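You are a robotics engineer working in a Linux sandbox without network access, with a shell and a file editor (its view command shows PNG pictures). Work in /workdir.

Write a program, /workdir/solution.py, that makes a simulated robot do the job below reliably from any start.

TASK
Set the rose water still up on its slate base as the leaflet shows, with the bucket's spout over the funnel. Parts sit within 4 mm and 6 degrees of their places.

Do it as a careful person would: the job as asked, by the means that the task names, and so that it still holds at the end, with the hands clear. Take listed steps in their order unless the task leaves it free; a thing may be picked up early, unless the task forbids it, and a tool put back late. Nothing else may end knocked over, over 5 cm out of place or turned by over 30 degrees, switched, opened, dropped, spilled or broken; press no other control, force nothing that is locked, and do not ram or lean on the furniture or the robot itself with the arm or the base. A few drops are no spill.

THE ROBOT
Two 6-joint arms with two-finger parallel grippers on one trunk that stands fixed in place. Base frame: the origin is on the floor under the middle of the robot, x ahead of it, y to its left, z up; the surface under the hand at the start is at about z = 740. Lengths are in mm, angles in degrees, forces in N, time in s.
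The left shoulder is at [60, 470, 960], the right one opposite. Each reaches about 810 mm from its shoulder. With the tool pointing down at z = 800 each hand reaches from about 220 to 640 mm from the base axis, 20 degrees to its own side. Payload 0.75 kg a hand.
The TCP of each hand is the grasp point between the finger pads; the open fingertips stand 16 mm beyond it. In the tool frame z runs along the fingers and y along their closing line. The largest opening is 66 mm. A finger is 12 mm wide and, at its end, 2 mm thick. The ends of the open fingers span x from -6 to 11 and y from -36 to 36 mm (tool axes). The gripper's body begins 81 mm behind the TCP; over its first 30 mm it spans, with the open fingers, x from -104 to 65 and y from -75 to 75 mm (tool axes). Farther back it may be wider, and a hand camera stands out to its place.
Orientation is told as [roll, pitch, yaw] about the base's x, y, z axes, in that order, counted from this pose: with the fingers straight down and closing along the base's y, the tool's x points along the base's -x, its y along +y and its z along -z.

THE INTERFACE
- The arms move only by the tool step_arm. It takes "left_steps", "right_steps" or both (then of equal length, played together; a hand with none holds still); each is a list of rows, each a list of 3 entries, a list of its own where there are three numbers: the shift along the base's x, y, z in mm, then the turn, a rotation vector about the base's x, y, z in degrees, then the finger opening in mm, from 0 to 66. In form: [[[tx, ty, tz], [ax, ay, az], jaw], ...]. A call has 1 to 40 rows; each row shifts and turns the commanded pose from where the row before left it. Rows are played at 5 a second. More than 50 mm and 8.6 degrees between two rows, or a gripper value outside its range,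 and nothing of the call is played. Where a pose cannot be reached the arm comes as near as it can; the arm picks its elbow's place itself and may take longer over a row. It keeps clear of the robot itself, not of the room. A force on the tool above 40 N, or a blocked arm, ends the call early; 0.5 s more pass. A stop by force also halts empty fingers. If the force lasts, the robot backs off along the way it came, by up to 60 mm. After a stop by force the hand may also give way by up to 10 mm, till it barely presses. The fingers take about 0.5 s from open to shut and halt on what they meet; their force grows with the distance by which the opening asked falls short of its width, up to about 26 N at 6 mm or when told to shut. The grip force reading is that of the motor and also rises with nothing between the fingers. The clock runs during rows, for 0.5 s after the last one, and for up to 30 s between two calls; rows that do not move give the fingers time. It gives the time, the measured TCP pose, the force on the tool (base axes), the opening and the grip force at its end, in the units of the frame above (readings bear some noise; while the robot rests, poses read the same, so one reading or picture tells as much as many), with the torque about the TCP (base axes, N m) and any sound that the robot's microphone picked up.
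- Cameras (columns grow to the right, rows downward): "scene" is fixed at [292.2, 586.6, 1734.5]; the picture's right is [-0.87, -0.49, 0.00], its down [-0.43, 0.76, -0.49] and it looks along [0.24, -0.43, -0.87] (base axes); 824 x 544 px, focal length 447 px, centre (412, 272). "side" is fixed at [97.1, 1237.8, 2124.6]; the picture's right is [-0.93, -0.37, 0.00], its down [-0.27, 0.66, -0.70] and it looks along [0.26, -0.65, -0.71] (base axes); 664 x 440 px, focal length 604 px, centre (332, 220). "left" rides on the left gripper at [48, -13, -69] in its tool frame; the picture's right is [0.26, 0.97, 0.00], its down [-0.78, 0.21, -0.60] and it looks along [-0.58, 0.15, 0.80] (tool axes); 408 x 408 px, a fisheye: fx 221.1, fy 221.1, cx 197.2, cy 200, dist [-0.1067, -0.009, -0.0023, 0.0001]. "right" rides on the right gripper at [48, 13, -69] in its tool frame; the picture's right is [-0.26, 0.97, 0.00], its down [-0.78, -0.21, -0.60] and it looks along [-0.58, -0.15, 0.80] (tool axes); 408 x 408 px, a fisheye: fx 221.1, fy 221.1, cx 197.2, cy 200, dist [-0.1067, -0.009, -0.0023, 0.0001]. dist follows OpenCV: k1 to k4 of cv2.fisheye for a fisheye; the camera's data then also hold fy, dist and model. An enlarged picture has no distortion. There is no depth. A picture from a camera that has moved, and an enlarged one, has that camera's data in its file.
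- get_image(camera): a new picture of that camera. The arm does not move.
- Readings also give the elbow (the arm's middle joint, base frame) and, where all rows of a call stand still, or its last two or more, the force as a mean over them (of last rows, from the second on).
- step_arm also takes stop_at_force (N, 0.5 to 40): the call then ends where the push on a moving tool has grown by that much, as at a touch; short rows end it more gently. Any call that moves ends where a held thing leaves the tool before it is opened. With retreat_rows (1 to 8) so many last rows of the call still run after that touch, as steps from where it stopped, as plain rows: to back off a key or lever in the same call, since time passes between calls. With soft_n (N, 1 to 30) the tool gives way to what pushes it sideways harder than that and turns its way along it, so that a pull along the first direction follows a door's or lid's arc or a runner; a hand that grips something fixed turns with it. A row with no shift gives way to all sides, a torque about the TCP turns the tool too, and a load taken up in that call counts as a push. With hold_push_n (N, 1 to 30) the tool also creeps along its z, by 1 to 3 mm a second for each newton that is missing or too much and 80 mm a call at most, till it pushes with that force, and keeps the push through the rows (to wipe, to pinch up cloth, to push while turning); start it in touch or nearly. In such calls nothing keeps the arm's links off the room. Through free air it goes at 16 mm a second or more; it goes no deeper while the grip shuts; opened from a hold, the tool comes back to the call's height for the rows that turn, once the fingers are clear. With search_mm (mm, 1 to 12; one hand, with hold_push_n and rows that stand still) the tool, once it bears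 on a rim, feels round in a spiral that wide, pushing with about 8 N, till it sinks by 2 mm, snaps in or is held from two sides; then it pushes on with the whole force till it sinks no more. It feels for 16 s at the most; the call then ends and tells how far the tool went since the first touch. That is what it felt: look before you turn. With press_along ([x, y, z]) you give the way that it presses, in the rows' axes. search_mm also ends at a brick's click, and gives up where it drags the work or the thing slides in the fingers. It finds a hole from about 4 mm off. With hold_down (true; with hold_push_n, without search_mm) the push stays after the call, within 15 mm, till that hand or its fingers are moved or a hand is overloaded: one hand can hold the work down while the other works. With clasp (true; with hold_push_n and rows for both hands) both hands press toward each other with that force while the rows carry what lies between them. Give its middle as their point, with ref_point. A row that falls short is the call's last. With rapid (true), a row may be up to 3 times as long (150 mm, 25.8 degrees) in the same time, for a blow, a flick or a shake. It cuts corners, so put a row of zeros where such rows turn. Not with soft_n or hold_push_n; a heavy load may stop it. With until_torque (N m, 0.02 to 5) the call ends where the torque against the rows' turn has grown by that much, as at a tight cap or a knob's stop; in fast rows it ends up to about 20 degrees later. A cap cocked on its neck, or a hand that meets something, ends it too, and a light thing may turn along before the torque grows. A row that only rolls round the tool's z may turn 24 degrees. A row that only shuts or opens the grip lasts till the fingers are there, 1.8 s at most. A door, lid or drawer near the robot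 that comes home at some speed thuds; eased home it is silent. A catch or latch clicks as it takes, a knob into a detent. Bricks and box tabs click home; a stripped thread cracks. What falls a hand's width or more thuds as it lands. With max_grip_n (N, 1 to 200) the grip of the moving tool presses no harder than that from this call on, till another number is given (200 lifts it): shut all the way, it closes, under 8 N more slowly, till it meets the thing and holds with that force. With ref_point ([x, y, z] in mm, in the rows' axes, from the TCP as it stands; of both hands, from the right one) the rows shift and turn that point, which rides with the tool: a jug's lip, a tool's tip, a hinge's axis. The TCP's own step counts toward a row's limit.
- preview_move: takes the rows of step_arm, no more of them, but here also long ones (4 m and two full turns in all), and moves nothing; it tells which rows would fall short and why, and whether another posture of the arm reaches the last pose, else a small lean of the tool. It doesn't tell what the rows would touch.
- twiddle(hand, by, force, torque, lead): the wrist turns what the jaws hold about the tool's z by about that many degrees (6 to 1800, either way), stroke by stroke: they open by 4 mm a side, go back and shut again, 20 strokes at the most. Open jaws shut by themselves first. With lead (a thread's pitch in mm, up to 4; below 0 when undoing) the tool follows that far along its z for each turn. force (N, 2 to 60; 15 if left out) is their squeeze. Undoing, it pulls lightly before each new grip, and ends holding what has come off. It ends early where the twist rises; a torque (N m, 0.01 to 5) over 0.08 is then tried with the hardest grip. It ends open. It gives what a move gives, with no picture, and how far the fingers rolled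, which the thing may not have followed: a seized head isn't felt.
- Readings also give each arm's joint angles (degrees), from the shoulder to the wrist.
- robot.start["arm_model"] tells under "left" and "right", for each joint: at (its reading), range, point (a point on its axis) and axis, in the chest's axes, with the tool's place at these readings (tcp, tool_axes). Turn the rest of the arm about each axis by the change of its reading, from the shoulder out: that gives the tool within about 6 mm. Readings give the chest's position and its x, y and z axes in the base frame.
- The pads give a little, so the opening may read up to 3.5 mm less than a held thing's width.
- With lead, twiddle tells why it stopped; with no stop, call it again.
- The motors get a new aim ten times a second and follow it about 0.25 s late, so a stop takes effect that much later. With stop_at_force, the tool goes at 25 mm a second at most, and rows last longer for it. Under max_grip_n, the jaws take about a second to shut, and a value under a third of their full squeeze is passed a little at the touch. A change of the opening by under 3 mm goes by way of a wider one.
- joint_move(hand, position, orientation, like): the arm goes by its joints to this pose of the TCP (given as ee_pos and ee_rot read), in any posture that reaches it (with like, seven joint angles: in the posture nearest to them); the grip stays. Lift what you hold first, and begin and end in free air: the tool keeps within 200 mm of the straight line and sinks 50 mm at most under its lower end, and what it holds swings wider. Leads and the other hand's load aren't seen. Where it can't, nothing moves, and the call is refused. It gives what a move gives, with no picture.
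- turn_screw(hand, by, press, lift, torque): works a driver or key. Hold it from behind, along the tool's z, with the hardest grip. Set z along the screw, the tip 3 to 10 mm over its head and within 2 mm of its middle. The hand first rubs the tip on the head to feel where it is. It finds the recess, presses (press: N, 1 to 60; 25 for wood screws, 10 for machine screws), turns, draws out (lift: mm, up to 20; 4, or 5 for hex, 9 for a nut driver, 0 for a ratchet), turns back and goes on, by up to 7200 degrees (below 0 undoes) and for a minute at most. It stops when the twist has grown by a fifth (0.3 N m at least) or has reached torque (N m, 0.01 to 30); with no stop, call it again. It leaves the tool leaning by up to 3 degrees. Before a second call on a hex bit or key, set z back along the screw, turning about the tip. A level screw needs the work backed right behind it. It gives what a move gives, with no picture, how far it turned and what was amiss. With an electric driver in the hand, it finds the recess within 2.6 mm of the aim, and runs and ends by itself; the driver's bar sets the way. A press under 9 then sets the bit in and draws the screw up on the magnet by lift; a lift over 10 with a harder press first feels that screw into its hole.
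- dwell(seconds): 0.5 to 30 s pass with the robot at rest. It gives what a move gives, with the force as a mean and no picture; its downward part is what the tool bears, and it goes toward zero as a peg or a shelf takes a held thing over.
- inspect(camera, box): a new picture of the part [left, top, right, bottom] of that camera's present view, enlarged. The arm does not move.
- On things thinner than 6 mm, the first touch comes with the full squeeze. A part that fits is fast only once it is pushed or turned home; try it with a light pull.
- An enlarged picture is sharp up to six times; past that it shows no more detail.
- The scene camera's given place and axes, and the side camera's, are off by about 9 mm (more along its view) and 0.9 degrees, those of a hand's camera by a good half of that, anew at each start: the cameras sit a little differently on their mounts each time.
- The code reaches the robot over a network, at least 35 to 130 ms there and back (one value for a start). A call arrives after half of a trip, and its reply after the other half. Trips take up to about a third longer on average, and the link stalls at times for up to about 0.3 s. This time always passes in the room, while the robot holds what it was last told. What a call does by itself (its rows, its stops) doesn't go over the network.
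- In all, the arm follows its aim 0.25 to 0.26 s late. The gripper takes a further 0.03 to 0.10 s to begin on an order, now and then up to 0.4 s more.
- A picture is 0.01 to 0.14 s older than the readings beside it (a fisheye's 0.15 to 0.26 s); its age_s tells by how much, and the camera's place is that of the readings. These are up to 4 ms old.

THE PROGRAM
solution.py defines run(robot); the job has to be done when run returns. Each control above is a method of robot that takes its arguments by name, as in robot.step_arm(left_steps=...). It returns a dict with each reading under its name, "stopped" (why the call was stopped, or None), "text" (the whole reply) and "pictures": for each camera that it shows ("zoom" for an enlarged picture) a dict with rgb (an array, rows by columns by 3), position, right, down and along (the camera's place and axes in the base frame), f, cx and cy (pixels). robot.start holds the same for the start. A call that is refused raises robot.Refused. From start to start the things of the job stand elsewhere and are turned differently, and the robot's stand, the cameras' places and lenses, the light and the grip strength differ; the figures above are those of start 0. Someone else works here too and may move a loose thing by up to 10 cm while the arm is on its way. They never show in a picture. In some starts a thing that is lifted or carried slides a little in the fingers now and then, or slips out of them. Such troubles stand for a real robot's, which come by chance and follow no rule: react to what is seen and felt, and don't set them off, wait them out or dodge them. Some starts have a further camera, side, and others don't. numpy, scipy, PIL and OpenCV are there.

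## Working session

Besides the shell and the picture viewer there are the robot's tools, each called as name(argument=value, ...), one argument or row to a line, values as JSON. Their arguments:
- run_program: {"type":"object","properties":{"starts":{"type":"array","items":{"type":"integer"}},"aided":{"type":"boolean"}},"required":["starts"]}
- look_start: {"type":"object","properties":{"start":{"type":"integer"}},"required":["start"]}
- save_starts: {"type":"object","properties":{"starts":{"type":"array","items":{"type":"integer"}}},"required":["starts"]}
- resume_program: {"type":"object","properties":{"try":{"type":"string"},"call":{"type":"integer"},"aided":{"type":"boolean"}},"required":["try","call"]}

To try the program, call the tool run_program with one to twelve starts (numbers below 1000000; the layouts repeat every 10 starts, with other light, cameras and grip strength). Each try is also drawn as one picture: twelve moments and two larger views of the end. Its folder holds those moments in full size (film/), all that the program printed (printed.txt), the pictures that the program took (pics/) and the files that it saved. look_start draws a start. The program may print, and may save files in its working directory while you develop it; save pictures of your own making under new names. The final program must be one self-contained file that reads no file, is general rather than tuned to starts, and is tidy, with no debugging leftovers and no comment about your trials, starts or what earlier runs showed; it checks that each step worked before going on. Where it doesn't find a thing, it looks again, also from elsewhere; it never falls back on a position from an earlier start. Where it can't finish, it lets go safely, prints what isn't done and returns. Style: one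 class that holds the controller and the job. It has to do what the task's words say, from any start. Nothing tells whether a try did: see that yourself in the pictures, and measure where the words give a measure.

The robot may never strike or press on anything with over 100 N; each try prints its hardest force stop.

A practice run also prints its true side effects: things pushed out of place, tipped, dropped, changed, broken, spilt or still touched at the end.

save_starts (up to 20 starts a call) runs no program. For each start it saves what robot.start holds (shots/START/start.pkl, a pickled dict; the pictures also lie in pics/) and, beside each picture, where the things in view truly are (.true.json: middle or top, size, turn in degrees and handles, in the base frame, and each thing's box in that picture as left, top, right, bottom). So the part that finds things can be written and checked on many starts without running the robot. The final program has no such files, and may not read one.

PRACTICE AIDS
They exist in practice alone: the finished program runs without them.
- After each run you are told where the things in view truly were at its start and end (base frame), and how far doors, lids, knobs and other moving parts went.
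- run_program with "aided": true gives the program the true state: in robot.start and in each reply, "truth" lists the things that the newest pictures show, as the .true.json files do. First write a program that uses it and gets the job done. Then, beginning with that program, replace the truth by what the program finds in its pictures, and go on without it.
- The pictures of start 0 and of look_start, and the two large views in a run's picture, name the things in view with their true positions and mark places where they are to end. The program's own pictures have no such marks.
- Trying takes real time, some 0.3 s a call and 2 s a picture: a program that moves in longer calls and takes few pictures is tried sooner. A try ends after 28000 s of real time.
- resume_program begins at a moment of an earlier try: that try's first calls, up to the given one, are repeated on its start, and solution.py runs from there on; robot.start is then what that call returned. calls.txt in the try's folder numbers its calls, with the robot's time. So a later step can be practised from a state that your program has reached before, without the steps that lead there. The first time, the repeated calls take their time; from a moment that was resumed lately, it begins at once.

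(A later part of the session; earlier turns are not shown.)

```bash
cd /workdir; cp -r src bak/src_027; wc -l src/*; cat src/e_scene.py
```

```text
   316 src/a_geometry.py
   141 src/b_things.py
   286 src/c_estimate.py
   228 src/d_vision.py
   409 src/e_scene.py
   320 src/f_plan.py
   547 src/g_job.py
  2247 total


# ----------------------------------------------------------------------- scene

AREA = np.array([(260, -700), (880, 700)])
GOOD_FIT, GOOD_FIND, GOOD_HUE = .33, .5, .085
MOUNTING = spread((8, 8, 14), 1)


def on_table(places, margin):
    return np.all((places[:, :2] > AREA[0] + margin) & (places[:, :2] < AREA[1]), 1)


def behind_balls(eye, covers, points):
    """Which points the balls that cover some arms hide from the eye."""
    centres, radii = np.concatenate([c[0] for c, _ in covers]) - eye, .9 * np.concatenate([r for _, r in covers])
    along = unit(points - eye) @ centres.T
    return np.any((np.sum(centres ** 2, 1) - along ** 2 < radii ** 2) & (along > 0)
                  & (along < norm(points - eye)[:, None]), 1)


class Scene:
    """All that is believed about cameras, arms and things, and how pictures change it.

    `misses` tells for each camera how often it has lately failed to see things that ought to stay put.
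    """

    def __init__(self, start):
        self.belief, self.lenses = Filter(), start["pictures"]
        self.arms = [Arm(self.belief, name, start) for name in ("left", "right")]
        self.fixed = [name for name in ("scene", "side") if name in self.lenses]
        self.cameras = {name: Node(self.belief, None, camera_pose(self.lenses[name]), MOUNTING) for name in self.fixed}
        self.cameras.update({arm.name: arm.camera for arm in self.arms})
        self.things = {kind.name: Thing(self.belief, kind) for kind in list_kinds()}
        self.parts = [thing for thing in self.things.values() if thing.kind.on]
        self.misses = Counter()

    def known(self, but=()):
        return [thing for thing in self.things.values() if thing.known and thing not in but]

    def other(self, arm):
        return self.arms[arm is self.arms[0]]

    def supports(self, thing):
        return [self.things[name] for name in thing.kind.on]

    def parts_after(self, thing):
        return self.parts[self.parts.index(thing) + 1:]

    @contextmanager
    def foreseen(self, thing, moves):
        """For a while, has the scene as it will be when a thing's turn comes, with some parts moved to other poses."""
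        present = [(part.parent, part.local, part.known) for part in self.parts]
        for part in self.parts:
            if part in moves or thing in self.parts_after(part) and not part.seated:
                part.parent, part.local, part.known = None, moves.get(part, self.seat(part)), True
        yield
        for part, state in zip(self.parts, present):
            part.parent, part.local, part.known = state

    def ground(self, points, but=()):
        """The height of the table, board or slate under each point."""
        heights = np.full(len(points), TABLE)
        for thing in self.known([*self.parts, *but]):
            heights[thing.covers(points)] = TABLE + thing.shape.solids[0].grid[..., 2].max()
        return heights

    def out_of_the_way(self, places):
        """Which places on the table lie under or behind the leaflet, or too far from both shoulders."""
        leaflet = self.things["leaflet"]
        far = np.min([norm((places - arm.shoulder[:3, 3])[:, :2]) for arm in self.arms], 0) > 810
        x, y, _ = apply(inverse(leaflet.pose), places).T
        return far | (leaflet.known & (np.abs(x) < leaflet.shape.half[0]) & (y > 5))

    def topmost(self, thing):
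        """The last of the parts that are piled on a thing, or the thing itself if it is free to be lifted."""
        sweep = np.vstack([apply(shift(EZ * height) @ thing.pose, thing.kind.skin) for height in range(4, 40, 4)])
        for part in [part for part in self.parts_after(thing) if part.known]:
            points = apply(part.pose, part.kind.skin)
            if np.all(points[:, 2] > self.ground(points) + 6):
                if np.any(part.shape.distance(apply(inverse(part.pose), sweep)) < 0):
                    return self.topmost(part)
        return thing

    def sockets(self, thing):
        """Where the feet of a thing belong."""
        return np.array([apply(self.things[name].pose, np.array(point)) for name, point in thing.kind.on.items()])

    def seat(self, thing):
        """Where a thing belongs: upright, and along the slate or from one of its sockets to the other."""
        sockets = self.sockets(thing)
        x, y, _ = sockets[1] - sockets[0] if len(sockets) > 1 else self.things["slate"].pose[:3, 0]
        return frame(turn(EZ * np.arctan2(y, x)), sockets.mean(0))

    @staticmethod
    def offset(thing, goal):
        """How far the feet of a thing are beside and above the goal, and by what angle it is turned from it."""
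        kind, pose = thing.kind, thing.pose
        goal = max(goal @ kind.turns, key=lambda turned: turned[:3, 0] @ pose[:3, 0])
        miss = apply(pose, kind.feet) - apply(goal, kind.feet)
        angles = angle_between(pose[:3, :3].T, goal[:3, :3].T)
        return norm(miss[:, :2]).max(), miss[:, 2].max(), angles.max() if kind.keyed else angles[2]

    def is_home(self, thing):
        """Whether a thing is believed to sit in its socket, with a margin to what the job allows."""
        aside, height, lean = self.offset(thing, self.seat(thing))
        return aside < 3 and -5 < height < 3.5 and lean < 4.5 * DEG

    def is_sunk(self, thing):
        """Whether a loose part is believed so deep in the ground that something else must have been taken for it."""
        points = apply(thing.pose, thing.kind.core.point[::9])
        return thing in self.parts and thing.parent is None and points[:, 2].min() < self.ground(points).min() - 13

    def doubt(self, thing, node, point):
        """The standard error of a point of a thing as seen from another frame, in its worst direction."""
        rows = (thing.jacobian(point) - node.jacobian(point))[:3]
        return np.sqrt(np.linalg.eigvalsh(rows @ self.belief.covariance @ rows.T)[-1])

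    def note_resting(self, thing):
        """Takes in that a loose thing touches the flat under it, and stands upright if it nearly does."""
        def touching():
            points = apply(thing.pose, thing.shape.point[::3])
            gaps = points[:, 2] - self.ground(points)
            return thing.jacobian(points[np.argmin(gaps)])[2:3], -gaps.min(keepdims=True), np.array([[.8 ** 2]])

        def standing():
            return thing.jacobian(thing.centre)[3:5], cross(thing.pose[:3, 2], EZ)[:2], np.eye(2) * (.8 * DEG) ** 2

        if thing.kind.broad_footed and norm(standing()[1]) < 6 * DEG and self.belief.surprise(*standing()) < 12:
            self.belief.update(standing)
        if abs(touching()[1][0]) < 4.5:
            self.belief.update(touching)

    def note_pinched(self, thing, arm):
        """Takes in that the fingers have shut on a thing: they hold it midway, square to their closing line."""
        def measure():
            site, tool = thing.pose @ arm.grip.site, arm.tool.pose
            closing, rows = tool[:3, 1], thing.jacobian(site[:3, 3]) - arm.tool.jacobian(site[:3, 3])
            return (np.array([closing @ rows[:3], cross(site[:3, 2], closing) @ rows[3:]]),
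                    -np.array([site[:3, 3] - tool[:3, 3], site[:3, 2]]) @ closing, np.diag([.5, 1.5 * DEG]) ** 2)
        axes = both(arm.tool.pose[:3, :3])
        thing.hand_to(arm.tool, axes @ spread((1.5, 5, 1.5), 5) @ axes.T)
        self.belief.update(measure)

    def note_seated(self, thing):
        """Takes in that a thing stands upright in its socket."""
        support = self.supports(thing)[0]

        def measure():
            socket, pose = self.sockets(thing)[0], thing.pose
            foot, own = apply(pose, thing.kind.feet), thing.jacobian(socket)
            return (np.vstack([(own - support.jacobian(socket))[:3], own[3:5]]),
                    np.r_[socket - foot[np.argmin(norm(foot - socket))], cross(pose[:3, 2], EZ)[:2]],
                    spread((.8, .8, .5), .5)[:5, :5])
        thing.hand_to(support, spread(.01, .01))
        self.belief.update(measure)
        thing.seated = True

    def window(self, name, points, margin):
        """The part of a camera's picture that shows the points with a margin in mm, or None."""
        lens, points = self.lenses[name], apply(inverse(self.cameras[name].pose), points)
        size, middle = np.array(lens["rgb"].shape[1::-1]), np.array([lens["cx"], lens["cy"]])
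        scale, widest = 1 / np.maximum(points[:, 2], 1), np.inf
        if lens.get("model") == "fisheye":
            angles = np.r_[angle_between(points, EZ).clip(0, 70 * DEG), 60 * DEG]
            radii = angles * np.polyval(np.r_[lens["dist"][::-1], 1], angles ** 2)
            scale, widest = radii[:-1] / (norm(points[:, :2]) + 1e-9), radii[-1] * lens["f"]
        pixels = lens["f"] * points[:, :2] * scale[:, None]
        keep = np.all((pixels > -middle) & (pixels < size - middle), 1)
        keep &= (norm(pixels) < .95 * widest) & (points[:, 2] > 20)
        if not keep.any():
            return None
        pixels, pad = pixels[keep], margin * lens["f"] / norm(points[keep])[:, None]
        low, high = (pixels - pad).min(0), (pixels + pad).max(0)
        half = np.clip(high - low, size / 6, size) / 2
        corners = np.clip((low + high) / 2, half - middle, size - middle - half) + np.outer([-1, 1], half)
        farthest = np.abs(corners).max(0)
        farthest *= min(1, widest / norm(farthest))
        corners = np.clip(corners, -farthest, farthest) + middle
        return corners.round().astype(int).ravel().tolist() if np.all(corners[1] - corners[0] > 20) else None

    def in_sight(self, name, thing):
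        """The points of a thing that nothing else hides from a camera."""
        camera, points = self.cameras[name], apply(thing.pose, thing.kind.skin)
        return points[~self.screen(camera.pose[:3, 3], [thing], self.carrier(camera))(points)]

    def carrier(self, camera):
        """The arm that a camera rides on, or None."""
        return next((arm for arm in self.arms if arm.camera is camera), None)

    def screen(self, eye, but=(), behind=None, arms=None):
        """A test for which points are hidden from an eye, which may ride `behind` the fingers of an arm.

        A point that is believed under the ground counts as seen where its ray meets the ground.
        """
        bodies = [(thing.shape, inverse(thing.pose), -.3 if thing.parent is None else .3) for thing in self.known(but)]
        if behind:
            bodies.append((finger_shape(round(behind.opening)), inverse(behind.tool.pose), 1))
        covers = [arm.balls(arm.joints[None], round(arm.opening)) for arm in arms or self.arms if arm is not behind]

        def hidden(points):
            rays, found = unit(points - eye), behind_balls(eye, covers, points)
            sunk = np.maximum(self.ground(points, but) - points[:, 2], 0)
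            points = points - rays * (sunk / np.maximum(-rays[:, 2], .2))[:, None]
            for shape, into, margin in bodies:
                middle = shape.centre - apply(into, eye)
                if np.any(norm(cross(rays @ into[:3, :3].T, middle)) < shape.radius):
                    found[~found] = shape.hides(apply(into, points[~found]), apply(into, eye), margin)
            return found
        return hidden

    def screen_of(self, picture, thing):
        """The same for a picture, with points in its camera's frame."""
        pose = picture.camera.pose
        hidden = self.screen(pose[:3, 3], [thing], self.carrier(picture.camera))
        return lambda points: hidden(apply(pose, points))

    def relative(self, node, shape, camera):
        """A node's pose in a camera's frame, and how the filter's errors move it there."""
        view, pivot = inverse(camera.pose), apply(node.pose, shape.centre)
        return view @ node.pose, both(view[:3, :3]) @ (node.jacobian(pivot) - camera.jacobian(pivot))

    def measurement(self, node, shape, camera, fit, floor):
        """The fit as the filter takes it in; `floor` is what it cannot know, however clear the edges."""
        values, axes = np.linalg.eigh(fit.information + 1e-6 * np.eye(6))
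        root = np.sqrt(values)[:, None] * axes.T

        def measure():
            pose, jacobian = self.relative(node, shape, camera)
            twist = twist_between(pose, fit.pose, apply(pose, shape.centre))
            miss = root @ twist + axes.T @ fit.pull / np.sqrt(values)
            return root @ jacobian, miss, np.eye(6) + root @ floor @ root.T
        return measure

    def take_in(self, thing, picture, fit):
        """Corrects the beliefs by a fit. One that they cannot explain is dropped, or if clear, the thing has moved."""
        kind, centre = thing.kind, apply(fit.pose, thing.shape.centre)
        rough = np.hypot(kind.rough, .6 * centre[2] / picture.f) * (1 + 10 * max(0, .58 - fit.quality))
        floor = spread(rough, max(1.5 * rough / kind.shape.radius / DEG, .08))
        floor[:3, :3] += np.outer(centre, centre) * (rough / kind.shape.radius) ** 2
        if not kind.fold:
            floor[3:, 3:] += 100 * np.outer(fit.pose[:3, 2], fit.pose[:3, 2])
        surprise = self.belief.surprise(*self.measurement(thing, thing.shape, picture.camera, fit, floor)())
        if surprise > 25:
            if min(fit.quality + .1, fit.share) < (.7 if thing.seated or not kind.on else .55):
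                return False
            thing.loosen(spread(6, 5) if kind.on else spread((10, 10, .1), (.02, .02, 3)))
        elif surprise > 9:
            floor *= (surprise / 9) ** 2
        self.belief.update(self.measurement(thing, thing.shape, picture.camera, fit, floor))
        if kind.on and thing.parent is None:
            self.note_resting(thing)
        return True

    def track(self, picture, thing, slack=2.0, bar=GOOD_FIT):
        """Looks for a thing about where it is believed: True if seen, False if not, None if that cannot be told."""
        guess, jacobian = self.relative(thing, thing.shape, picture.camera)
        radius = thing.shape.radius
        least, small = min(.14, 10 / radius), radius * picture.f < 18 * apply(guess, thing.shape.centre)[2]
        if small or picture.shows(apply(guess, thing.kind.skin)).mean() < least:
            return None
        leeway = 1.5 * jacobian @ self.belief.covariance @ jacobian.T + spread(slack, min(slack, 100 * slack / radius))
        fit = fit_near(picture, thing.shape, guess, leeway, self.screen_of(picture, thing))
        seen = fit.share > least and fit.quality > bar + .25 * max(0, .6 - fit.share)
        seen = seen and self.take_in(thing, picture, fit) and not self.is_sunk(thing)
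        if fit.share > .4 and (thing.seated or thing.name == "slate"):
            self.misses[picture.camera] += .25 * ((not seen) - self.misses[picture.camera])
        if not seen:
            return False if fit.share > .6 else None
        if thing.kind.detail:
            self.check_turn(picture, thing, fit.pose)
        if thing.kind.flip is not None and thing.parent is None and picture.camera.parent and fit.share > .7:
            self.check_ends(picture, thing, fit)
        return True

    def check_turn(self, picture, thing, pose):
        """Turns a thing about its axis if its detail is seen elsewhere than it is believed."""
        hidden, spins = self.screen_of(picture, thing), turns_about_z(np.arange(0, 360, 3))
        if detail_seen(picture, thing.kind, pose, hidden) > .1:
            thing.turn_seen = True
        else:
            scores = [detail_seen(picture, thing.kind, turned, hidden) for turned in pose @ spins]
            if max(scores) > .16:
                thing.put(thing.pose @ spins[np.argmax(scores)], spread(2, 3), picture.camera, thing.parent)

    def check_ends(self, picture, thing, fit):
        """Turns a thing end for end if it fits clearly better so."""
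        other = fit_near(picture, thing.shape, fit.pose @ thing.kind.flip, spread(2, 2), self.screen_of(picture, thing))
        if other.quality > max(fit.quality + .08, GOOD_FIND):
            thing.put(picture.camera.pose @ other.pose, spread(2, 2), picture.camera)

    def find_fingers(self, picture, arm):
        """Learns from the edges of its own fingers where a hand's camera sits."""
        shape = finger_shape(round(arm.opening))
        guess, jacobian = self.relative(arm.tool, shape, arm.camera)
        back = inverse(guess)
        fit = fit_near(picture, shape, guess, jacobian @ self.belief.covariance @ jacobian.T + spread(.3, .1),
                       lambda points: apply(back, points)[:, 2] < -22, 4)
        if fit.quality > GOOD_FIT:
            self.belief.update(self.measurement(arm.tool, shape, arm.camera, fit, spread(.5, .5)))
        return fit.quality > GOOD_FIT

    def explain(self, picture):
        """Takes the edges of all that is known out of the picture, so that searches see only the rest."""
        mask = np.zeros(picture.rgb.shape[:2], "u1")
        for thing in [thing for thing in self.known() if thing not in picture.explained]:
            pose = inverse(picture.camera.pose) @ thing.pose
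            picture.explained.add(thing)
            if picture.shows(apply(pose, thing.kind.skin)).any():
                fit = Fit(picture, thing.shape, pose, spread(3, 1), lambda points: points[:, 2] < 0, pose)
                pose = fit.pose if fit.quality > GOOD_FIT else pose
                for pixel in np.clip(Outline(picture, thing.shape, pose, None, 900).pixels, -99, 9999).astype(int):
                    cv2.circle(mask, pixel.tolist(), 2, 1, -1)
                for solid in thing.shape.solids:
                    if solid.grid[..., 2].max() > (0 if thing.kind.on else 50) and not isinstance(solid, Tube):
                        corners = np.clip(picture.pixels(apply(pose, solid.grid)), -9999, 9999)
                        cv2.fillConvexPoly(mask, cv2.convexHull(corners.reshape(-1, 2).astype("i4")), 1)
        if mask.any():
            picture.erase(mask > 0)

    def peaks(self, picture, thing, level):
        """The poses in a picture's patch of table that best meet a thing's edges, in sight and of about its hue."""
        kind, view, hidden = thing.kind, inverse(picture.camera.pose), self.screen_of(picture, thing)
        (x, y), (deep, wide) = picture.patch
        step = 3 if kind.on else 9
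        places = grid_of(np.arange(x - deep, x + deep, step), np.arange(y - wide, y + wide, step), TABLE)
        places, rests = places[on_table(places, 0 if kind.on else 60)], kind.rests(level)
        places[:, 2] = self.ground(places) if kind.on else TABLE
        middles = apply(view, places + EZ * apply(rests[0], kind.core.centre)[2])
        keep = picture.shows(middles) & ~(self.out_of_the_way(places) & bool(kind.on))
        if kind.on and keep.any():
            keep[keep] = picture.busy(middles[keep], kind.core.radius)
        if not keep.any():
            return
        places = places[keep]
        scores, best = scan(picture, kind.core, rests, places)
        for _ in range(10):
            peak = np.argmax(scores)
            rest = shift(places[peak]) @ rests[best[peak]]
            if scores[peak] < .14:
                return
            if hidden(apply(view @ rest, kind.skin[::1 + len(kind.skin) // 100])).mean() < .65:
                if picture.colour_miss(kind.core, view @ rest, hidden) < 2 * GOOD_HUE:
                    yield scores[peak], rest, picture
            scores[norm(places - places[peak]) < .4 * kind.core.radius] = -1

    def candidates(self, pictures, thing, level):
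        """Fits of a thing at rest anywhere in the pictures, with what each is worth."""
        kind = thing.kind
        peaks = [peak for picture in pictures for peak in islice(self.peaks(picture, thing, level), 4)]
        peaks.sort(key=lambda peak: -peak[0])
        thing.hints += [rest[:3, 3] for score, rest, _ in peaks[:1] if score > .3]
        for score, rest, picture in peaks[:4]:
            view, hidden, detail = inverse(picture.camera.pose), self.screen_of(picture, thing), 0
            if score < .65 * peaks[0][0]:
                return
            leeway = spread((3, 3, 5), 8) if kind.on else spread((8, 8, .2), (.05, .05, 3))
            doubt = picture.camera.jacobian(rest[:3, 3])[2:5]
            leeway[2:5, 2:5] += doubt @ self.belief.covariance @ doubt.T
            axes = both(view[:3, :3])
            fit = fit_near(picture, kind.core, view @ rest, axes @ leeway @ axes.T, hidden, 1)
            if fit.quality > GOOD_FIT and fit.share > .45 and fit.pose[:3, 2] @ (view @ rest)[:3, 2] > np.cos(32 * DEG):
                if kind.core is not kind.shape:
                    detail, spin = best_spin(picture, kind, fit.pose)
                    rest, fit.pose = rest @ spin, fit.pose @ spin
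                miss = picture.colour_miss(kind.shape, fit.pose, hidden)
                if miss < GOOD_HUE + .3 * max(0, fit.quality - .55):
                    worth = (fit.quality - .2 - miss + 2 * detail) * np.sqrt(fit.share * min(kind.shape.radius, 50))
                    yield worth, thing, picture, rest, fit

    def discover(self, pictures, things, level, bar):
        """Finds things in the pictures and gives each in turn; the clearest come first and keep others off.

        A thing that covers few pixels cannot fit sharply, so less is asked of it.
        """
        things = [thing for thing in things if not thing.known and thing.kind.rests(level)]
        for picture in pictures if things else ():
            self.explain(picture)
        found = [one for thing in things for one in self.candidates(pictures, thing, level)]
        for _, thing, picture, rest, fit in sorted(found, key=lambda one: -one[0]):
            pose = picture.camera.pose @ fit.pose
            least = bar - .01 * max(0, 26 - thing.shape.radius * picture.f / fit.pose[2, 3])
            if thing.known or fit.quality < least or self.clashes(thing, pose):
                continue
            fit = Fit(picture, thing.shape, fit.pose, spread(2, 2), self.screen_of(picture, thing), fit.pose)
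            if fit.quality < .8 * least or fit.share < .4:
                continue
            if thing.kind.on:
                points = apply(pose, thing.kind.skin)
                thing.put(shift(EZ * np.max(self.ground(points) - points[:, 2])) @ pose, spread((40, 40, 5), 15))
            else:
                thing.put(rest, spread((60, 60, .2), (.04, .04, 20)))
            thing.known = self.take_in(thing, picture, fit)
            if thing.known:
                yield thing

    def clashes(self, thing, pose):
        """Whether the thing at this pose would stand in another one."""
        points = apply(pose, thing.kind.skin)
        for other in self.known([thing]):
            if thing.kind.on and other.kind.on:
                mine = np.mean(other.shape.distance(apply(inverse(other.pose), points)) < 3)
                theirs = np.mean(thing.shape.distance(apply(inverse(pose) @ other.pose, other.kind.skin)) < 3)
                if max(mine, theirs) > .3:
                    return True
            elif not thing.kind.on and not other.kind.on:
                if other.covers(.6 * points + .4 * apply(pose, thing.shape.centre)).any():
                    return True
        return False
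```

```bash
cd /workdir; cat src/d_vision.py
```

```text
# ---------------------------------------------------------------------- vision
# Poses in this section are in the camera's frame; twists are in its axes, about the shape's centre.

BINS = 8


class Picture:
    """An undistorted picture, the camera node that took it, and the patch of table to search in it."""

    def __init__(self, data, camera, patch=None):
        self.camera, self.patch = camera, patch
        self.f, self.middle = data["f"], np.array([data["cx"], data["cy"]])
        self.rgb = np.ascontiguousarray(data["rgb"])
        self.size = np.array(self.rgb.shape[1::-1])
        colours = self.rgb.astype("f4")
        grey = colours.mean(2, keepdims=True)
        self.tones = cv2.GaussianBlur(np.concatenate([grey, 1.7 * (colours - grey)], 2), (0, 0), .6)
        self.made, self.explained = {}, set()

    def pixels(self, points):
        return self.f * points[..., :2] / np.maximum(points[..., 2:], 1) + self.middle

    def shows(self, points, margin=3):
        pixels = self.pixels(points)
        return np.all((pixels > margin) & (pixels < self.size - margin), -1) & (points[..., 2] > 20)

    @cached_property
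    def edges(self):
        """For each of BINS directions, how clearly each pixel lies on an edge across it, from 0 to 127."""
        smooth = cv2.GaussianBlur(self.tones, (0, 0), .7)
        dx, dy = (cv2.Sobel(smooth, -1, *order, scale=1 / 8) for order in ((1, 0), (0, 1)))
        light = (smooth[..., 0] + 12) ** -2
        xx, xy, yy = (np.einsum("ijk,ijk->ij", a, b) * light for a, b in ((dx, dx), (dx, dy), (dy, dy)))
        power = xx + yy
        gain = 127 / .4 / (power + max(.015 ** 2, 9 * float(np.median(power[::4, ::4]))))
        return [(np.maximum((xx - yy) * cos + 2 * xy * sin - .6 * power, 0) * gain).astype("u1")
                for cos, sin in np.transpose(circle(BINS)).tolist()]

    def erase(self, mask):
        """Leaves the edges under the mask out of all later searches."""
        self.edges, self.made = [edge * ~mask for edge in self.edges], {}

    def edge_maps(self, blur):
        """For each direction, stacked, how near an edge across it is, less what is usual around."""
        if blur not in self.made:
            maps = []
            for edge in self.edges:
                near = cv2.GaussianBlur(cv2.dilate(edge, np.ones((blur + 1, blur + 1))), (0, 0), .7 * blur)
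                usual = cv2.blur(near, (8 * blur + 9,) * 2)
                maps.append(np.pad(cv2.addWeighted(near, 1, usual, -.7, 0, dtype=cv2.CV_8S), 1))
            self.made[blur] = np.vstack(maps)
        return self.made[blur]

    def agreement(self, x, y, normals, blur):
        """For each column of pixel places, how well edges with these normals, one to a row, are met there."""
        (height, width), maps = self.rgb.shape[:2], self.edge_maps(blur)
        bins = (np.round(np.arctan2(normals[:, 1], normals[:, 0]) / np.pi * BINS) % BINS).astype("i4")
        index = (np.clip(y, -1, height) + 1).astype("i4") * (width + 2) + (np.clip(x, -1, width) + 1).astype("i4")
        return maps.take(index + bins[:, None] * (height + 2) * (width + 2)).sum(0, "i4") / (127 * len(x))

    def busy(self, points, radius):
        """Whether there are edges enough around each point for a thing of this radius."""
        reach = radius * self.f / np.median(points[:, 2])
        total = cv2.boxFilter((np.max(self.edges, 0) > 50).astype("f4"), -1, (int(2 * reach) + 1,) * 2, normalize=False)
        x, y = np.clip(self.pixels(points), 0, self.size - 1).astype(int).T
        return total[y, x] > 8 * reach

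    def crossings(self, pixels, normals, reach):
        """Along each normal, the offsets at which an edge crosses it squarely, and how clear each is."""
        offsets = np.arange(-np.ceil(reach) - 1, np.ceil(reach) + 1.1, .5)
        line, along = pixels[:, None] + offsets[:, None] * normals[:, None] - .5, normals[:, None, ::-1] * [1, -1]
        strips = [cv2.remap(self.tones, (line + side * along).astype("f4"), None, cv2.INTER_LINEAR,
                            borderMode=cv2.BORDER_REPLICATE) for side in (-1.5, 0, 1.5)]
        mean = sum(strips) / 3
        slope, skewed = norm(mean[:, 2:] - mean[:, :-2]), norm(strips[2] - strips[0])[:, 2:-2] / 3
        before, here, after = slope[:, :-2], slope[:, 1:-1], slope[:, 2:]
        between = np.clip(.25 * (after - before) / (2 * here - after - before + 1e-6), -.3, .3)
        contrast = here / (mean[:, 2:-2, 0] + 12)
        clear = (here >= after) & (here > before)
        clear = clear * contrast ** 2 / (contrast ** 2 + .035 ** 2) * np.exp(-.5 * (skewed / (.35 * here + .3)) ** 2)
        best = np.argsort(-clear, 1)[:, :6]
        return np.take_along_axis(offsets[2:-2] + between, best, 1), np.take_along_axis(clear, best, 1)

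    def colour_miss(self, shape, pose, hidden):
        """How far the hues at the shape's place are from its own; what is very dark counts as grey."""
        eye, misses, dark = inverse(pose)[:3, 3], [0.0], .6 * np.median(self.rgb[::16, ::16])
        for colour, points, normals in shape.patches:
            points = points[np.sum(unit(eye - points) * normals, 1) > .25]
            points = apply(pose, points[~shape.hides(points, eye, -.3)])
            points = points[self.shows(points) & ~hidden(points)]
            if len(points) >= 8:
                seen = self.rgb[tuple(self.pixels(points).astype(int).T[::-1])].astype(float)
                seen += np.maximum(dark - seen.max(1, keepdims=True), 6)
                hue, own = np.median(seen / seen.sum(1, keepdims=True), 0) - 1 / 3, colour - 1 / 3
                misses.append(norm(hue - own * np.clip(hue @ own / (own @ own), .75, 1.45)))
        return max(misses)


class Outline:
    """The edges that a shape at some pose draws in a picture."""

    def __init__(self, picture, shape, pose, hidden, count):
        index, outer, share = shape.contour(inverse(pose)[:3, 3], count,
                                            hidden and (lambda points: picture.shows(apply(pose, points))))
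        points, pieces = apply(pose, shape.point[index]), shape.piece[index] @ pose[:3, :3].T
        keep = ~hidden(points) if hidden and len(points) else np.ones(len(points), bool)
        self.share, self.centre = share * keep.sum() / max(len(keep), 1), apply(pose, shape.centre)
        self.points, self.outer, self.pixels = points[keep], outer[keep], picture.pixels(points[keep])
        self.normals = unit(picture.pixels(self.points + .1 * pieces[keep]) - self.pixels)[:, ::-1] * [1, -1]
        self.scale = picture.f / self.points[:, 2]

    def motion(self, directions):
        """Pixels that each edge moves along its direction for each unit of a twist."""
        depth = -np.sum(directions * self.points[:, :2], 1) / self.points[:, 2]
        pull = np.c_[directions, depth] * self.scale[:, None]
        return np.c_[pull, cross(self.points - self.centre, pull)]


class Fit:
    """A shape's pose as one picture shows it, with how sure and how good that is."""

    def __init__(self, picture, shape, guess, covariance, hidden, pose):
        self.quality = self.share = 0.0
        pivot, stiffness = apply(guess, shape.centre), np.linalg.inv(covariance)
        for widths in ((2.5, 2.5, 2, 2, 1.5, 1.5), (1.5, 1.5, 1.2, 1, 1, 1), (1, .8, .7, .7, .7, .7)):
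            outline = Outline(picture, shape, pose, hidden, 170)
            if len(outline.points) < 12:
                return
            offsets, clear = picture.crossings(outline.pixels, outline.normals, 3 * widths[0] + 4)
            rows, twist = outline.motion(outline.normals), np.zeros(6)
            gone = lever(apply(pose, shape.centre) - pivot) @ twist_between(guess, pose, pivot)
            trust = np.where(outline.outer, 1, .6) / (.3 ** 2 + (.15 * outline.scale) ** 2)
            trust *= 40 * np.sqrt(outline.share) / len(trust)
            for width in widths:
                width = np.hypot(width, .15 * outline.scale)[:, None]
                misses = offsets - (rows @ twist)[:, None]
                chances = clear * np.exp(-.5 * (misses / width) ** 2)
                met = chances.sum(1)
                weighted = rows.T * trust * met / (met + .15)
                self.information = weighted @ rows
                self.pull = weighted @ (np.sum(chances * misses, 1) / (met + 1e-9))
                step = np.linalg.solve(self.information + stiffness, self.pull - stiffness @ (gone + twist))
                twist, self.pull = twist + step, self.pull - self.information @ step
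            pose = nudge(pose, twist, outline.centre)
        misses = (offsets - (rows @ twist)[:, None]) / (1.2 * width)
        found = [np.max(clear * np.exp(-.5 * (misses - aside) ** 2), 1).mean() for aside in (0, -5, -3.5, 3.5, 5)]
        self.quality = (found[0] - np.mean(found[1:])) / (1 - np.mean(found[1:])) / shape.clarity
        self.pose, self.share = pose, outline.share


def fit_near(picture, shape, guess, covariance, hidden, tries=2):
    """The best fit of the shape among the poses that the covariance allows around the guess."""
    outline = Outline(picture, shape, guess, hidden, 60)
    poses, chance = [guess], np.random.default_rng(0)
    if len(outline.points) >= 12:
        root = np.linalg.cholesky(covariance)
        across, down = ((outline.motion(0 * outline.normals + axis) @ root).astype("f4") for axis in np.eye(2))
        sway = np.sqrt(np.mean(np.sum(across ** 2 + down ** 2, 1)) / 2)
        if sway > 1.5:
            blur = 2 if sway < 25 else 4
            x, y = outline.pixels.T[..., None].astype("f4")
            sideways = (outline.motion(outline.normals) @ root).astype("f4")
            values, axes = np.linalg.eigh(sideways.T @ sideways / len(x))
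            draws = 1.2 * chance.standard_normal((int(np.clip(12 * sway ** 2, 400, 6000)), 6), "f4")
            for stride in (4, 3, 2, 1.5, 1, 0):
                scores = picture.agreement(x + across @ draws.T, y + down @ draws.T, outline.normals, blur)
                draws, best = draws[np.argsort(.004 * np.sum(draws ** 2, 1) - scores)[:500]], []
                while len(draws) and len(best) < 12:
                    best.append(draws[0])
                    draws = draws[((draws - draws[0]) @ axes) ** 2 @ values > blur ** 2]
                jitter = axes * np.minimum(.3 * stride * blur / np.sqrt(np.abs(values) + 1e-9), .2 * stride)
                draws = np.vstack([best, np.repeat(best, 50, 0)
                                   + chance.standard_normal((50 * len(best), 6), "f4") @ jitter.T]).astype("f4")
            poses = [nudge(guess, root @ draw, outline.centre) for draw in best[:tries]] + poses * int(sway < 4)
    return max((Fit(picture, shape, guess, covariance, hidden, pose) for pose in poses), key=lambda fit: fit.quality)


def detail_seen(picture, kind, pose, hidden):
    """How much of a thing's detail, such as a spout, is seen at a pose, less how much of it is missed."""
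    back = inverse(pose)
    outline = Outline(picture, kind.detail, pose,
                      lambda points: kind.core.hides(apply(back, points), back[:3, 3], -.3), 30)
    if len(outline.points) < 4:
        return 0
    scale = outline.scale.mean()
    width, size = np.hypot(1, .8 * scale), norm(np.ptp(outline.pixels, axis=0)) / scale / (2 * kind.detail.radius)
    offsets, clear = picture.crossings(outline.pixels, outline.normals, 2.5 * width)
    met = np.max(clear * np.exp(-.5 * (offsets / width) ** 2), 1)
    return size * outline.share * np.mean((met - .35) * ~hidden(outline.points))


def best_spin(picture, kind, pose):
    """The turn about its own axis at which a thing's edges beyond its core are best met, and how well."""
    spins, scores = turns_about_z(np.arange(0, 360 / kind.fold, 180 if kind.core_fold else 6)), []
    for spin in spins:
        outline = Outline(picture, kind.shape, pose @ spin, None, 100)
        off = kind.core.distance(apply(inverse(pose @ spin), outline.points)) > 1
        x, y = outline.pixels[off].T[..., None]
        scores.append(off.mean() * picture.agreement(x, y, outline.normals[off], 2)[0] if off.any() else 0)
    return max(scores), spins[np.argmax(scores)]


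def scan(picture, shape, rests, places):
    """Slides the shape over the places (x, y, z) in each rest pose; gives each place's best score and pose."""
    eye, view = picture.camera.pose[:3, 3], inverse(picture.camera.pose)
    scores, best = np.full(len(places), -1.0), np.zeros(len(places), int)
    sights = unit(places - eye)[:, :2]
    cells = np.floor((sights - sights.min(0)) / .3) @ [1, 100]
    blur, count = (2, 30) if shape.radius < 100 else (4, 50)
    for cell in np.unique(cells):
        group = np.flatnonzero(cells == cell)
        middle = places[group].mean(0)
        steps = (places[group] - middle) @ view[:3, :3].T
        steps = np.c_[steps[:, :2] * picture.f + steps[:, 2:] * picture.middle, steps[:, 2]].T.astype("f4", "C")
        for number, rest in enumerate(rests):
            facing = unit(eye - places[group]) @ rest[:3, :3] @ shape.front >= .25 * norm(shape.front)
            if not facing.any():
                continue
            outline = Outline(picture, shape, view @ shift(middle) @ rest, None, count)
            points = (np.c_[outline.pixels, np.ones(len(outline.pixels))] * outline.points[:, 2:]).T.astype("f4")
            for first in range(0, len(group), 2000):
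                x, y, z = steps[:, None, first:first + 2000] + points[..., None]
                score, some = picture.agreement(x / z, y / z, outline.normals, blur), group[first:first + 2000]
                better = (score > scores[some]) & facing[first:first + 2000]
                scores[some[better]], best[some[better]] = score[better], number
    return scores, best
```

```bash
cd /workdir; sed -n 1,330p src/g_job.py
```

```text
# ------------------------------------------------------------------------- job

WHOLE_TABLE = [((570, 0), (310, 620))]
TILES = [((x, y), (135, 225)) for x in (395, 660) for y in (-445, 0, 445)]
LOOSE_TOP = TABLE + 80      # no part that rests on table, board or slate has its middle higher
TRIES = 9


class Trouble(Exception):
    """A step did not work."""


class StillBuilder:
    """Holds the robot's controls and builds the still with them."""

    def __init__(self, robot):
        self.robot, self.scene = robot, Scene(robot.start)
        self.planner = Planner(self.scene)
        self.rests = {arm: self.planner.rest_posture(arm) for arm in self.scene.arms}
        self.places = grid_of(range(300, 780, 40), range(-640, 641, 40), TABLE + 25)
        self.unseen = np.ones(len(self.places))

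    def call(self, control, **arguments):
        """Uses one of the robot's controls; a refusal is a trouble like any other."""
        try:
            return control(**arguments)
        except self.robot.Refused as refusal:
            raise Trouble(f"a call was refused: {refusal}") from refusal

    # -- moving

    def take_readings(self, reply):
        for arm in self.scene.arms:
            arm.read(reply)

    def anchor(self, arm):
        """Gives the motors a known aim, where the arm now is."""
        aim = arm.aim_for(arm.joints)
        pose, s = arm.shoulder @ links(aim[None])[2][0], arm.side
        with suppress(Trouble):
            self.take_readings(self.call(
                self.robot.joint_move, hand=arm.name, position=pose[:3, 3].tolist(),
                orientation=Rotation.from_matrix(pose[:3, :3] @ DOWN).as_euler("xyz", degrees=True).tolist(),
                like=np.insert(aim / DEG * [-s, 1, 1, -s, 1, -s], 2, 0).tolist()))
            arm.aim, arm.adrift = aim, False

    def play(self, arm, aims, jaws):
        """Sends the motors through the aims, one to a row."""
        poses, rows = links(np.vstack([arm.aim, aims]))[2], []
        for a, b, jaw in zip(poses, poses[1:], jaws):
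            twist = twist_between(a, b, a[:3, 3])
            parts = int(max(norm(twist[:3]) / 48, norm(twist[3:]) / (8.4 * DEG))) + 1
            rows += [[(twist[:3] / parts).tolist(), (twist[3:] / parts / DEG).tolist(), float(jaw)]] * parts
        arm.aim, arm.jaw = aims[-1], jaws[-1]
        for first in range(0, len(rows), 40):
            try:
                reply = self.call(self.robot.step_arm, **{arm.name + "_steps": rows[first:first + 40]})
                self.take_readings(reply)
                if reply["stopped"]:
                    raise Trouble(f"the {arm.name} arm {reply['stopped']}")
            except Trouble:
                arm.aim, arm.adrift = arm.aim_for(arm.joints), True
                raise

    def follow(self, arm, legs, pace, free):
        """Moves along legs, each a run of postures, easing in and out; in `free` air it learns from the miss."""
        aims = []
        for leg in legs:
            steps = np.diff(links(leg)[2][:, :3, 3], axis=0)
            rows = 1.57 * len(steps) * max(norm(steps).max() / pace, norm(np.diff(leg, axis=0)).max() / (9 * DEG))
            way = np.clip((leg[-1] - leg[len(leg) // 2]) / (.07 * DEG), -1, 1)
            for place in (1 - np.cos(np.linspace(0, np.pi, int(rows) + 4)[1:])) / 2 * len(steps):
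                joints = np.array([np.interp(place, range(len(leg)), angles) for angles in leg.T])
                aims.append(arm.aim_for(joints, way))
        self.play(arm, aims + aims[-1:] * 2, [arm.jaw] * (len(aims) + 2))
        sent, reached = links(np.array([legs[-1][-1], arm.joints]))[2]
        miss = twist_between(sent, reached, sent[:3, 3])
        if norm(miss[:3]) > 18 or norm(miss[3:]) > 4 * DEG:
            arm.adrift = True
        elif free:
            lesson = .35 * np.clip(legs[-1][-1] - arm.joints, -DEG, DEG)
            arm.bias = np.clip(arm.bias + lesson, -2 * DEG, 2 * DEG)

    def reach(self, arm, pose, pace=14, free=True):
        """Takes the hand straight to a pose near by."""
        start = arm.tool.pose
        twist = twist_between(start, arm.within_reach(pose), start[:3, 3])
        leg = arm.solve(np.array([nudge(start, share * twist, start[:3, 3]) for share in np.linspace(0, 1, 7)]))
        if not in_range(leg[1:], -4 * DEG).all() or np.abs(np.diff(leg, axis=0)).max() > 25 * DEG:
            raise Trouble(f"a place is beyond the {arm.name} arm's reach")
        self.follow(arm, [leg], pace, free)

    def travel(self, arm, joints, opening=None):
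        """Takes the arm to a posture by a way that is clear."""
        if arm.adrift:
            self.anchor(arm)
        if opening not in (None, arm.jaw):
            if any(self.planner.room(arm, arm.joints[None], gap)[0] < 4 for gap in (opening, (arm.jaw + opening) // 2)):
                self.park(arm)
            arm.jaw = opening
        for berth, tipping in ((14, 35), (10, 70), (4, 180), (1, 180)):
            path = self.planner.route(arm, joints, round(arm.grip.width if arm.held else arm.jaw), berth, tipping * DEG)
            if path is not None:
                break
        else:
            raise Trouble(f"no clear way was found for the {arm.name} arm")
        self.follow(arm, [np.linspace(a, b, 7) for a, b in zip(path, path[1:])], 32 if arm.held else 44, True)
        if arm.adrift and np.abs(joints - arm.joints).max() < 10 * DEG:
            self.anchor(arm)
            self.follow(arm, [np.linspace(arm.joints, joints, 7)], 14, True)
        if arm.adrift:
            raise Trouble(f"the {arm.name} arm did not get where it was sent")

    def park(self, arm):
        if np.abs(self.rests[arm] - arm.joints).max() > 8 * DEG:
            self.travel(arm, self.rests[arm])

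    def work_jaws(self, arm, openings):
        self.play(arm, [arm.aim] * len(openings), openings)

    # -- looking

    def photograph(self, name, box, patch=None):
        reply = self.call(self.robot.inspect, camera=name, box=box)
        return Picture(reply["pictures"]["zoom"], self.scene.cameras[name], patch)

    def look(self, name, things, points, slack=2.0, bar=GOOD_FIT):
        """Looks at the points with a camera, and there for each of the things; gives what `track` tells."""
        scene, box = self.scene, None
        if len(points):
            doubt = scene.doubt(things[0], scene.cameras[name], points.mean(0))
            box = scene.window(name, points, 6 + 2 * slack + 2 * doubt)
        if box is None:
            return [None] * len(things)
        picture = self.photograph(name, box)
        slacks = [slack] + [slack if thing.kind.on and not thing.seated else .4 for thing in things[1:]]
        return [scene.track(picture, thing, own, bar) for thing, own in zip(things, slacks)]

    def look_at(self, name, thing, others=(), slack=2.0, bar=GOOD_FIT):
        """Whether a camera sees the thing about where it is believed; it also takes in the others."""
        return self.look(name, [thing, *others], self.scene.in_sight(name, thing), slack, bar)[0]

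    def look_at_seat(self, name, thing, slack=1.0):
        """Looks at a thing and at its sockets together; tells which of them were seen."""
        scene, supports = self.scene, self.scene.supports(thing)
        spots = [scene.in_sight(name, one) for one in [thing, *supports]]
        if name in scene.fixed and len(spots[0]) < .15 * len(thing.kind.skin):
            return [None] * len(spots)
        spots[1:] = [points[norm(points - socket) < 75] for points, socket in zip(spots[1:], scene.sockets(thing))]
        others = [one for one in scene.known([thing, *supports]) if one.seated or one.name == "slate"]
        return self.look(name, [thing, *supports, *others], np.vstack(spots), slack)[:len(spots)]

    def calibrate_fingers(self, arm, opening):
        """Looks at the hand's own fingertips at an opening."""
        if abs(arm.opening - opening) > 3:
            self.work_jaws(arm, [opening] * 4)
        tips = finger_shape(round(arm.opening)).point
        box = self.scene.window(arm.name, apply(arm.tool.pose, tips[tips[:, 2] > -20]), 9)
        return self.scene.find_fingers(self.photograph(arm.name, box), arm)

    # -- finding

    def scout(self, name, patches, things, bar, levels=(0, 0, 1, 2)):
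        """Searches patches of the table, each a middle and two half sizes, for things not yet known."""
        scene, pictures = self.scene, []
        for patch in patches:
            (x, y), (deep, wide) = patch
            marks = [grid_of(np.linspace(x - deep, x + deep, 7), np.linspace(y - wide, y + wide, 7), z)
                     for z in (TABLE, TABLE + 90)]
            box = scene.window(name, np.vstack(marks), 40)
            pictures += [self.photograph(name, box, patch)] if box else []
        for picture in pictures:
            for thing in scene.known():
                if np.all(np.abs(thing.centre[:2] - picture.patch[0]) < np.add(picture.patch[1], thing.shape.radius)):
                    scene.track(picture, thing)
        for level in levels:
            for thing in scene.discover(pictures, things, level, bar - .06):
                thing.known = not thing.kind.on or bool(self.look_at(name, thing, slack=3, bar=bar - .05))
        for picture in pictures if any(thing.kind.on for thing in things) else ():
            places = apply(inverse(picture.camera.pose), self.places)
            within = np.all(np.abs(self.places[:, :2] - picture.patch[0]) <= picture.patch[1], 1)
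            self.unseen[within & picture.shows(places) & ~scene.screen_of(picture, None)(places)] *= .3
        for thing in things:
            for hint in thing.hints if name in scene.fixed and not thing.known else ():
                self.unseen[np.argmin(norm(self.places - hint))] += 3
            thing.hints.clear()

    def scout_from_afar(self, things, patches, levels=(0, 0, 1, 2)):
        """Searches with the fixed cameras, the arms out of their way."""
        for name in self.scene.fixed:
            if not all(thing.known for thing in things):
                for arm in self.scene.arms:
                    self.park(arm)
                self.scout(name, patches, things, GOOD_FIND, levels)

    def align(self, name):
        """Learns anew where a fixed camera sits from all that is known, the furniture first."""
        camera = self.scene.cameras[name]
        for arm in self.scene.arms:
            self.park(arm)
        camera.loosen(MOUNTING)
        self.scene.misses[camera] = 0
        self.scout(name, WHOLE_TABLE + TILES[1::3], [], GOOD_FIND)

    def view(self, arm, points, distance, but=()):
        """Takes a hand to where its camera sees the points."""
        self.park(self.scene.other(arm))
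        joints = self.planner.viewpoint(arm, points, distance, but)
        if joints is None:
            raise Trouble(f"the {arm.name} hand has no view of a place")
        self.travel(arm, joints, OPEN)

    def look_closely(self, thing):
        """Whether the nearer hand's camera sees a thing from a new side; it also takes in its neighbours."""
        arm, seen = self.scene.arms[int(thing.centre[1] < 0)], None
        with suppress(Trouble):
            self.view(arm, apply(thing.pose, thing.kind.skin), 230, [thing])
            seen = self.look_at(arm.name, thing, self.neighbours(thing), slack=4)
        thing.known = seen is not False
        return seen

    def scout_by_hand(self, things, rounds):
        """Looks with the hands' cameras where the things are likeliest to be, till all are found."""
        near = np.maximum(1 - (cdist(self.places, self.places) / 150) ** 4, 0)
        for number in range(rounds):
            if all(thing.known for thing in things):
                return
            odds = self.unseen * np.where(self.scene.out_of_the_way(self.places), .03, 1)
            best = np.argmax(near @ odds)
            around = near[best] > .3
            points = self.places[around & (odds >= .4 * odds[around].max())]
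            arm = self.scene.arms[int(points[:, 1].mean() < 0)]
            with suppress(Trouble):
                self.view(arm, points, 360)
                bar = GOOD_FIND - .06 * (number >= rounds / 2)
                for group, half in (([thing for thing in things if not thing.kind.on], 330), (things, 135)):
                    if not all(thing.known for thing in group):
                        self.scout(arm.name, [(self.places[best, :2], (half, half))], group, bar)
            self.unseen[around] *= .6

    def survey(self):
        """Finds the furniture and the parts, and learns how the cameras and the arms' readings err."""
        scene, slate = self.scene, self.scene.things["slate"]
        self.scout_from_afar([thing for thing in scene.things.values() if not thing.kind.on], WHOLE_TABLE, (0, 0))
        self.scout_from_afar(scene.parts, TILES, (0, 0, 1))
        self.scout_from_afar(scene.parts, TILES, (1, 2))
        self.scout_by_hand([slate], 10)
        if not slate.known:
            raise Trouble("the slate was not found")
        for name in scene.fixed[1:]:
            self.align(name)
        for arm in reversed(scene.arms):
            for opening, aside in ((OPEN, 300), (24, 0), (OPEN, 0)):
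                points = slate.centre + EY * aside * arm.side + grid_of((-130, 0, 130), (-130, 0, 130), 0)
                with suppress(Trouble):
                    self.view(arm, points, 330, [slate])
                    self.calibrate_fingers(arm, opening)
                    self.look(arm.name, scene.known(), points, 3)
        self.scout_by_hand(list(scene.things.values()), 16)
        self.planner.floor = TABLE

    def forget(self, thing):
        """Gives up the belief in a thing; searches will begin near where it was."""
        self.unseen = .02 + np.exp(-.5 * (norm((self.places - thing.centre)[:, :2]) / 110) ** 2)
        thing.known = False

    def search(self, thing, rounds):
        """Finds a thing again: in its seat or askew there, near where it was last believed, or anywhere."""
        scene, pose, last = self.scene, thing.pose, thing.centre
        self.forget(thing)
        for arm in scene.arms:
            self.park(arm)
        guesses = [(pose, spread(10, 12), None)] if thing.kind.on and last[2] > LOOSE_TOP else []
        if thing.kind.on and all(one.seated or not one.kind.on for one in scene.supports(thing)):
            seat, support = scene.seat(thing), scene.supports(thing)[0]
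            guesses = [(seat, spread(1.5, 2), support), (shift(8 * EZ) @ seat, spread(8, 12), support)] + guesses
        for guess in guesses:
            thing.put(*guess)
            if any(self.look_at(name, thing, bar=GOOD_FIND) for name in scene.fixed):
                if scene.is_home(thing) or self.look_closely(thing):
                    return
            thing.put(pose, spread(50, 30))
            thing.known = False
        self.scout_from_afar([thing], [(last[:2], (150, 190))] if thing.kind.on else WHOLE_TABLE)
        self.scout_by_hand([thing], min(rounds, 2))
        self.scout_from_afar([thing], TILES)
        self.scout_by_hand([thing], rounds)

    def review(self, wanted):
        """Looks whether the loose things still stand where they are believed, and finds those that do not."""
        scene, lost = self.scene, [wanted]
        for name in scene.fixed:
            if scene.misses[scene.cameras[name]] > .6:
                self.align(name)
        for side in (1, -1):
            loose = [thing for thing in scene.known() if not thing.seated and thing.kind.rough < .5
                     and side * thing.centre[1] > 0]
            points = [apply(thing.pose, thing.kind.skin) for thing in loose]
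            for thing, seen in zip(loose, self.look("scene", loose, np.vstack(points)) if loose else ()):
                if seen is False and not any(self.look_at(name, thing, slack=4) for name in scene.fixed):
                    thing.known = False
                    lost.insert(0, thing)
        for thing in lost:
            if not thing.known:
                self.search(thing, 14)
        for name in scene.fixed if wanted.known and wanted.kind.keyed else ():
            self.look_at(name, wanted)
        for _ in range(3):
            if wanted.known and wanted.kind.detail and not wanted.turn_seen:
                self.look_closely(wanted)

    # -- handling

    def neighbours(self, thing):
        return [other for other in self.scene.known([thing]) if other.kind.rough < 1
                and other.shape.distance(apply(inverse(other.pose), thing.centre[None]))[0] < 90]

    def pick(self, thing, arm, grip, tool):
        """Looks at the thing on the way in, pinches it and lifts it."""
        scene, planner, own, axis = self.scene, self.planner, inverse(thing.pose) @ tool, thing.pose[:3, 2]
        self.park(scene.other(arm))
        starts = arm.solve(np.array([grip.backed(tool, back) for back in (95, 70, BACK)]))
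        usable = in_range(starts) & (planner.room(arm, starts, grip.opening) > 3) | [False, False, True]
        self.travel(arm, starts[np.argmax(usable)], grip.opening)
        for back in (32, 12):
            if not (self.look_at(arm.name, thing, self.neighbours(thing)) or self.look_at(arm.name, thing, slack=8)):
                thing.known = False
                raise Trouble(f"the {thing.name} is not where it was")
```

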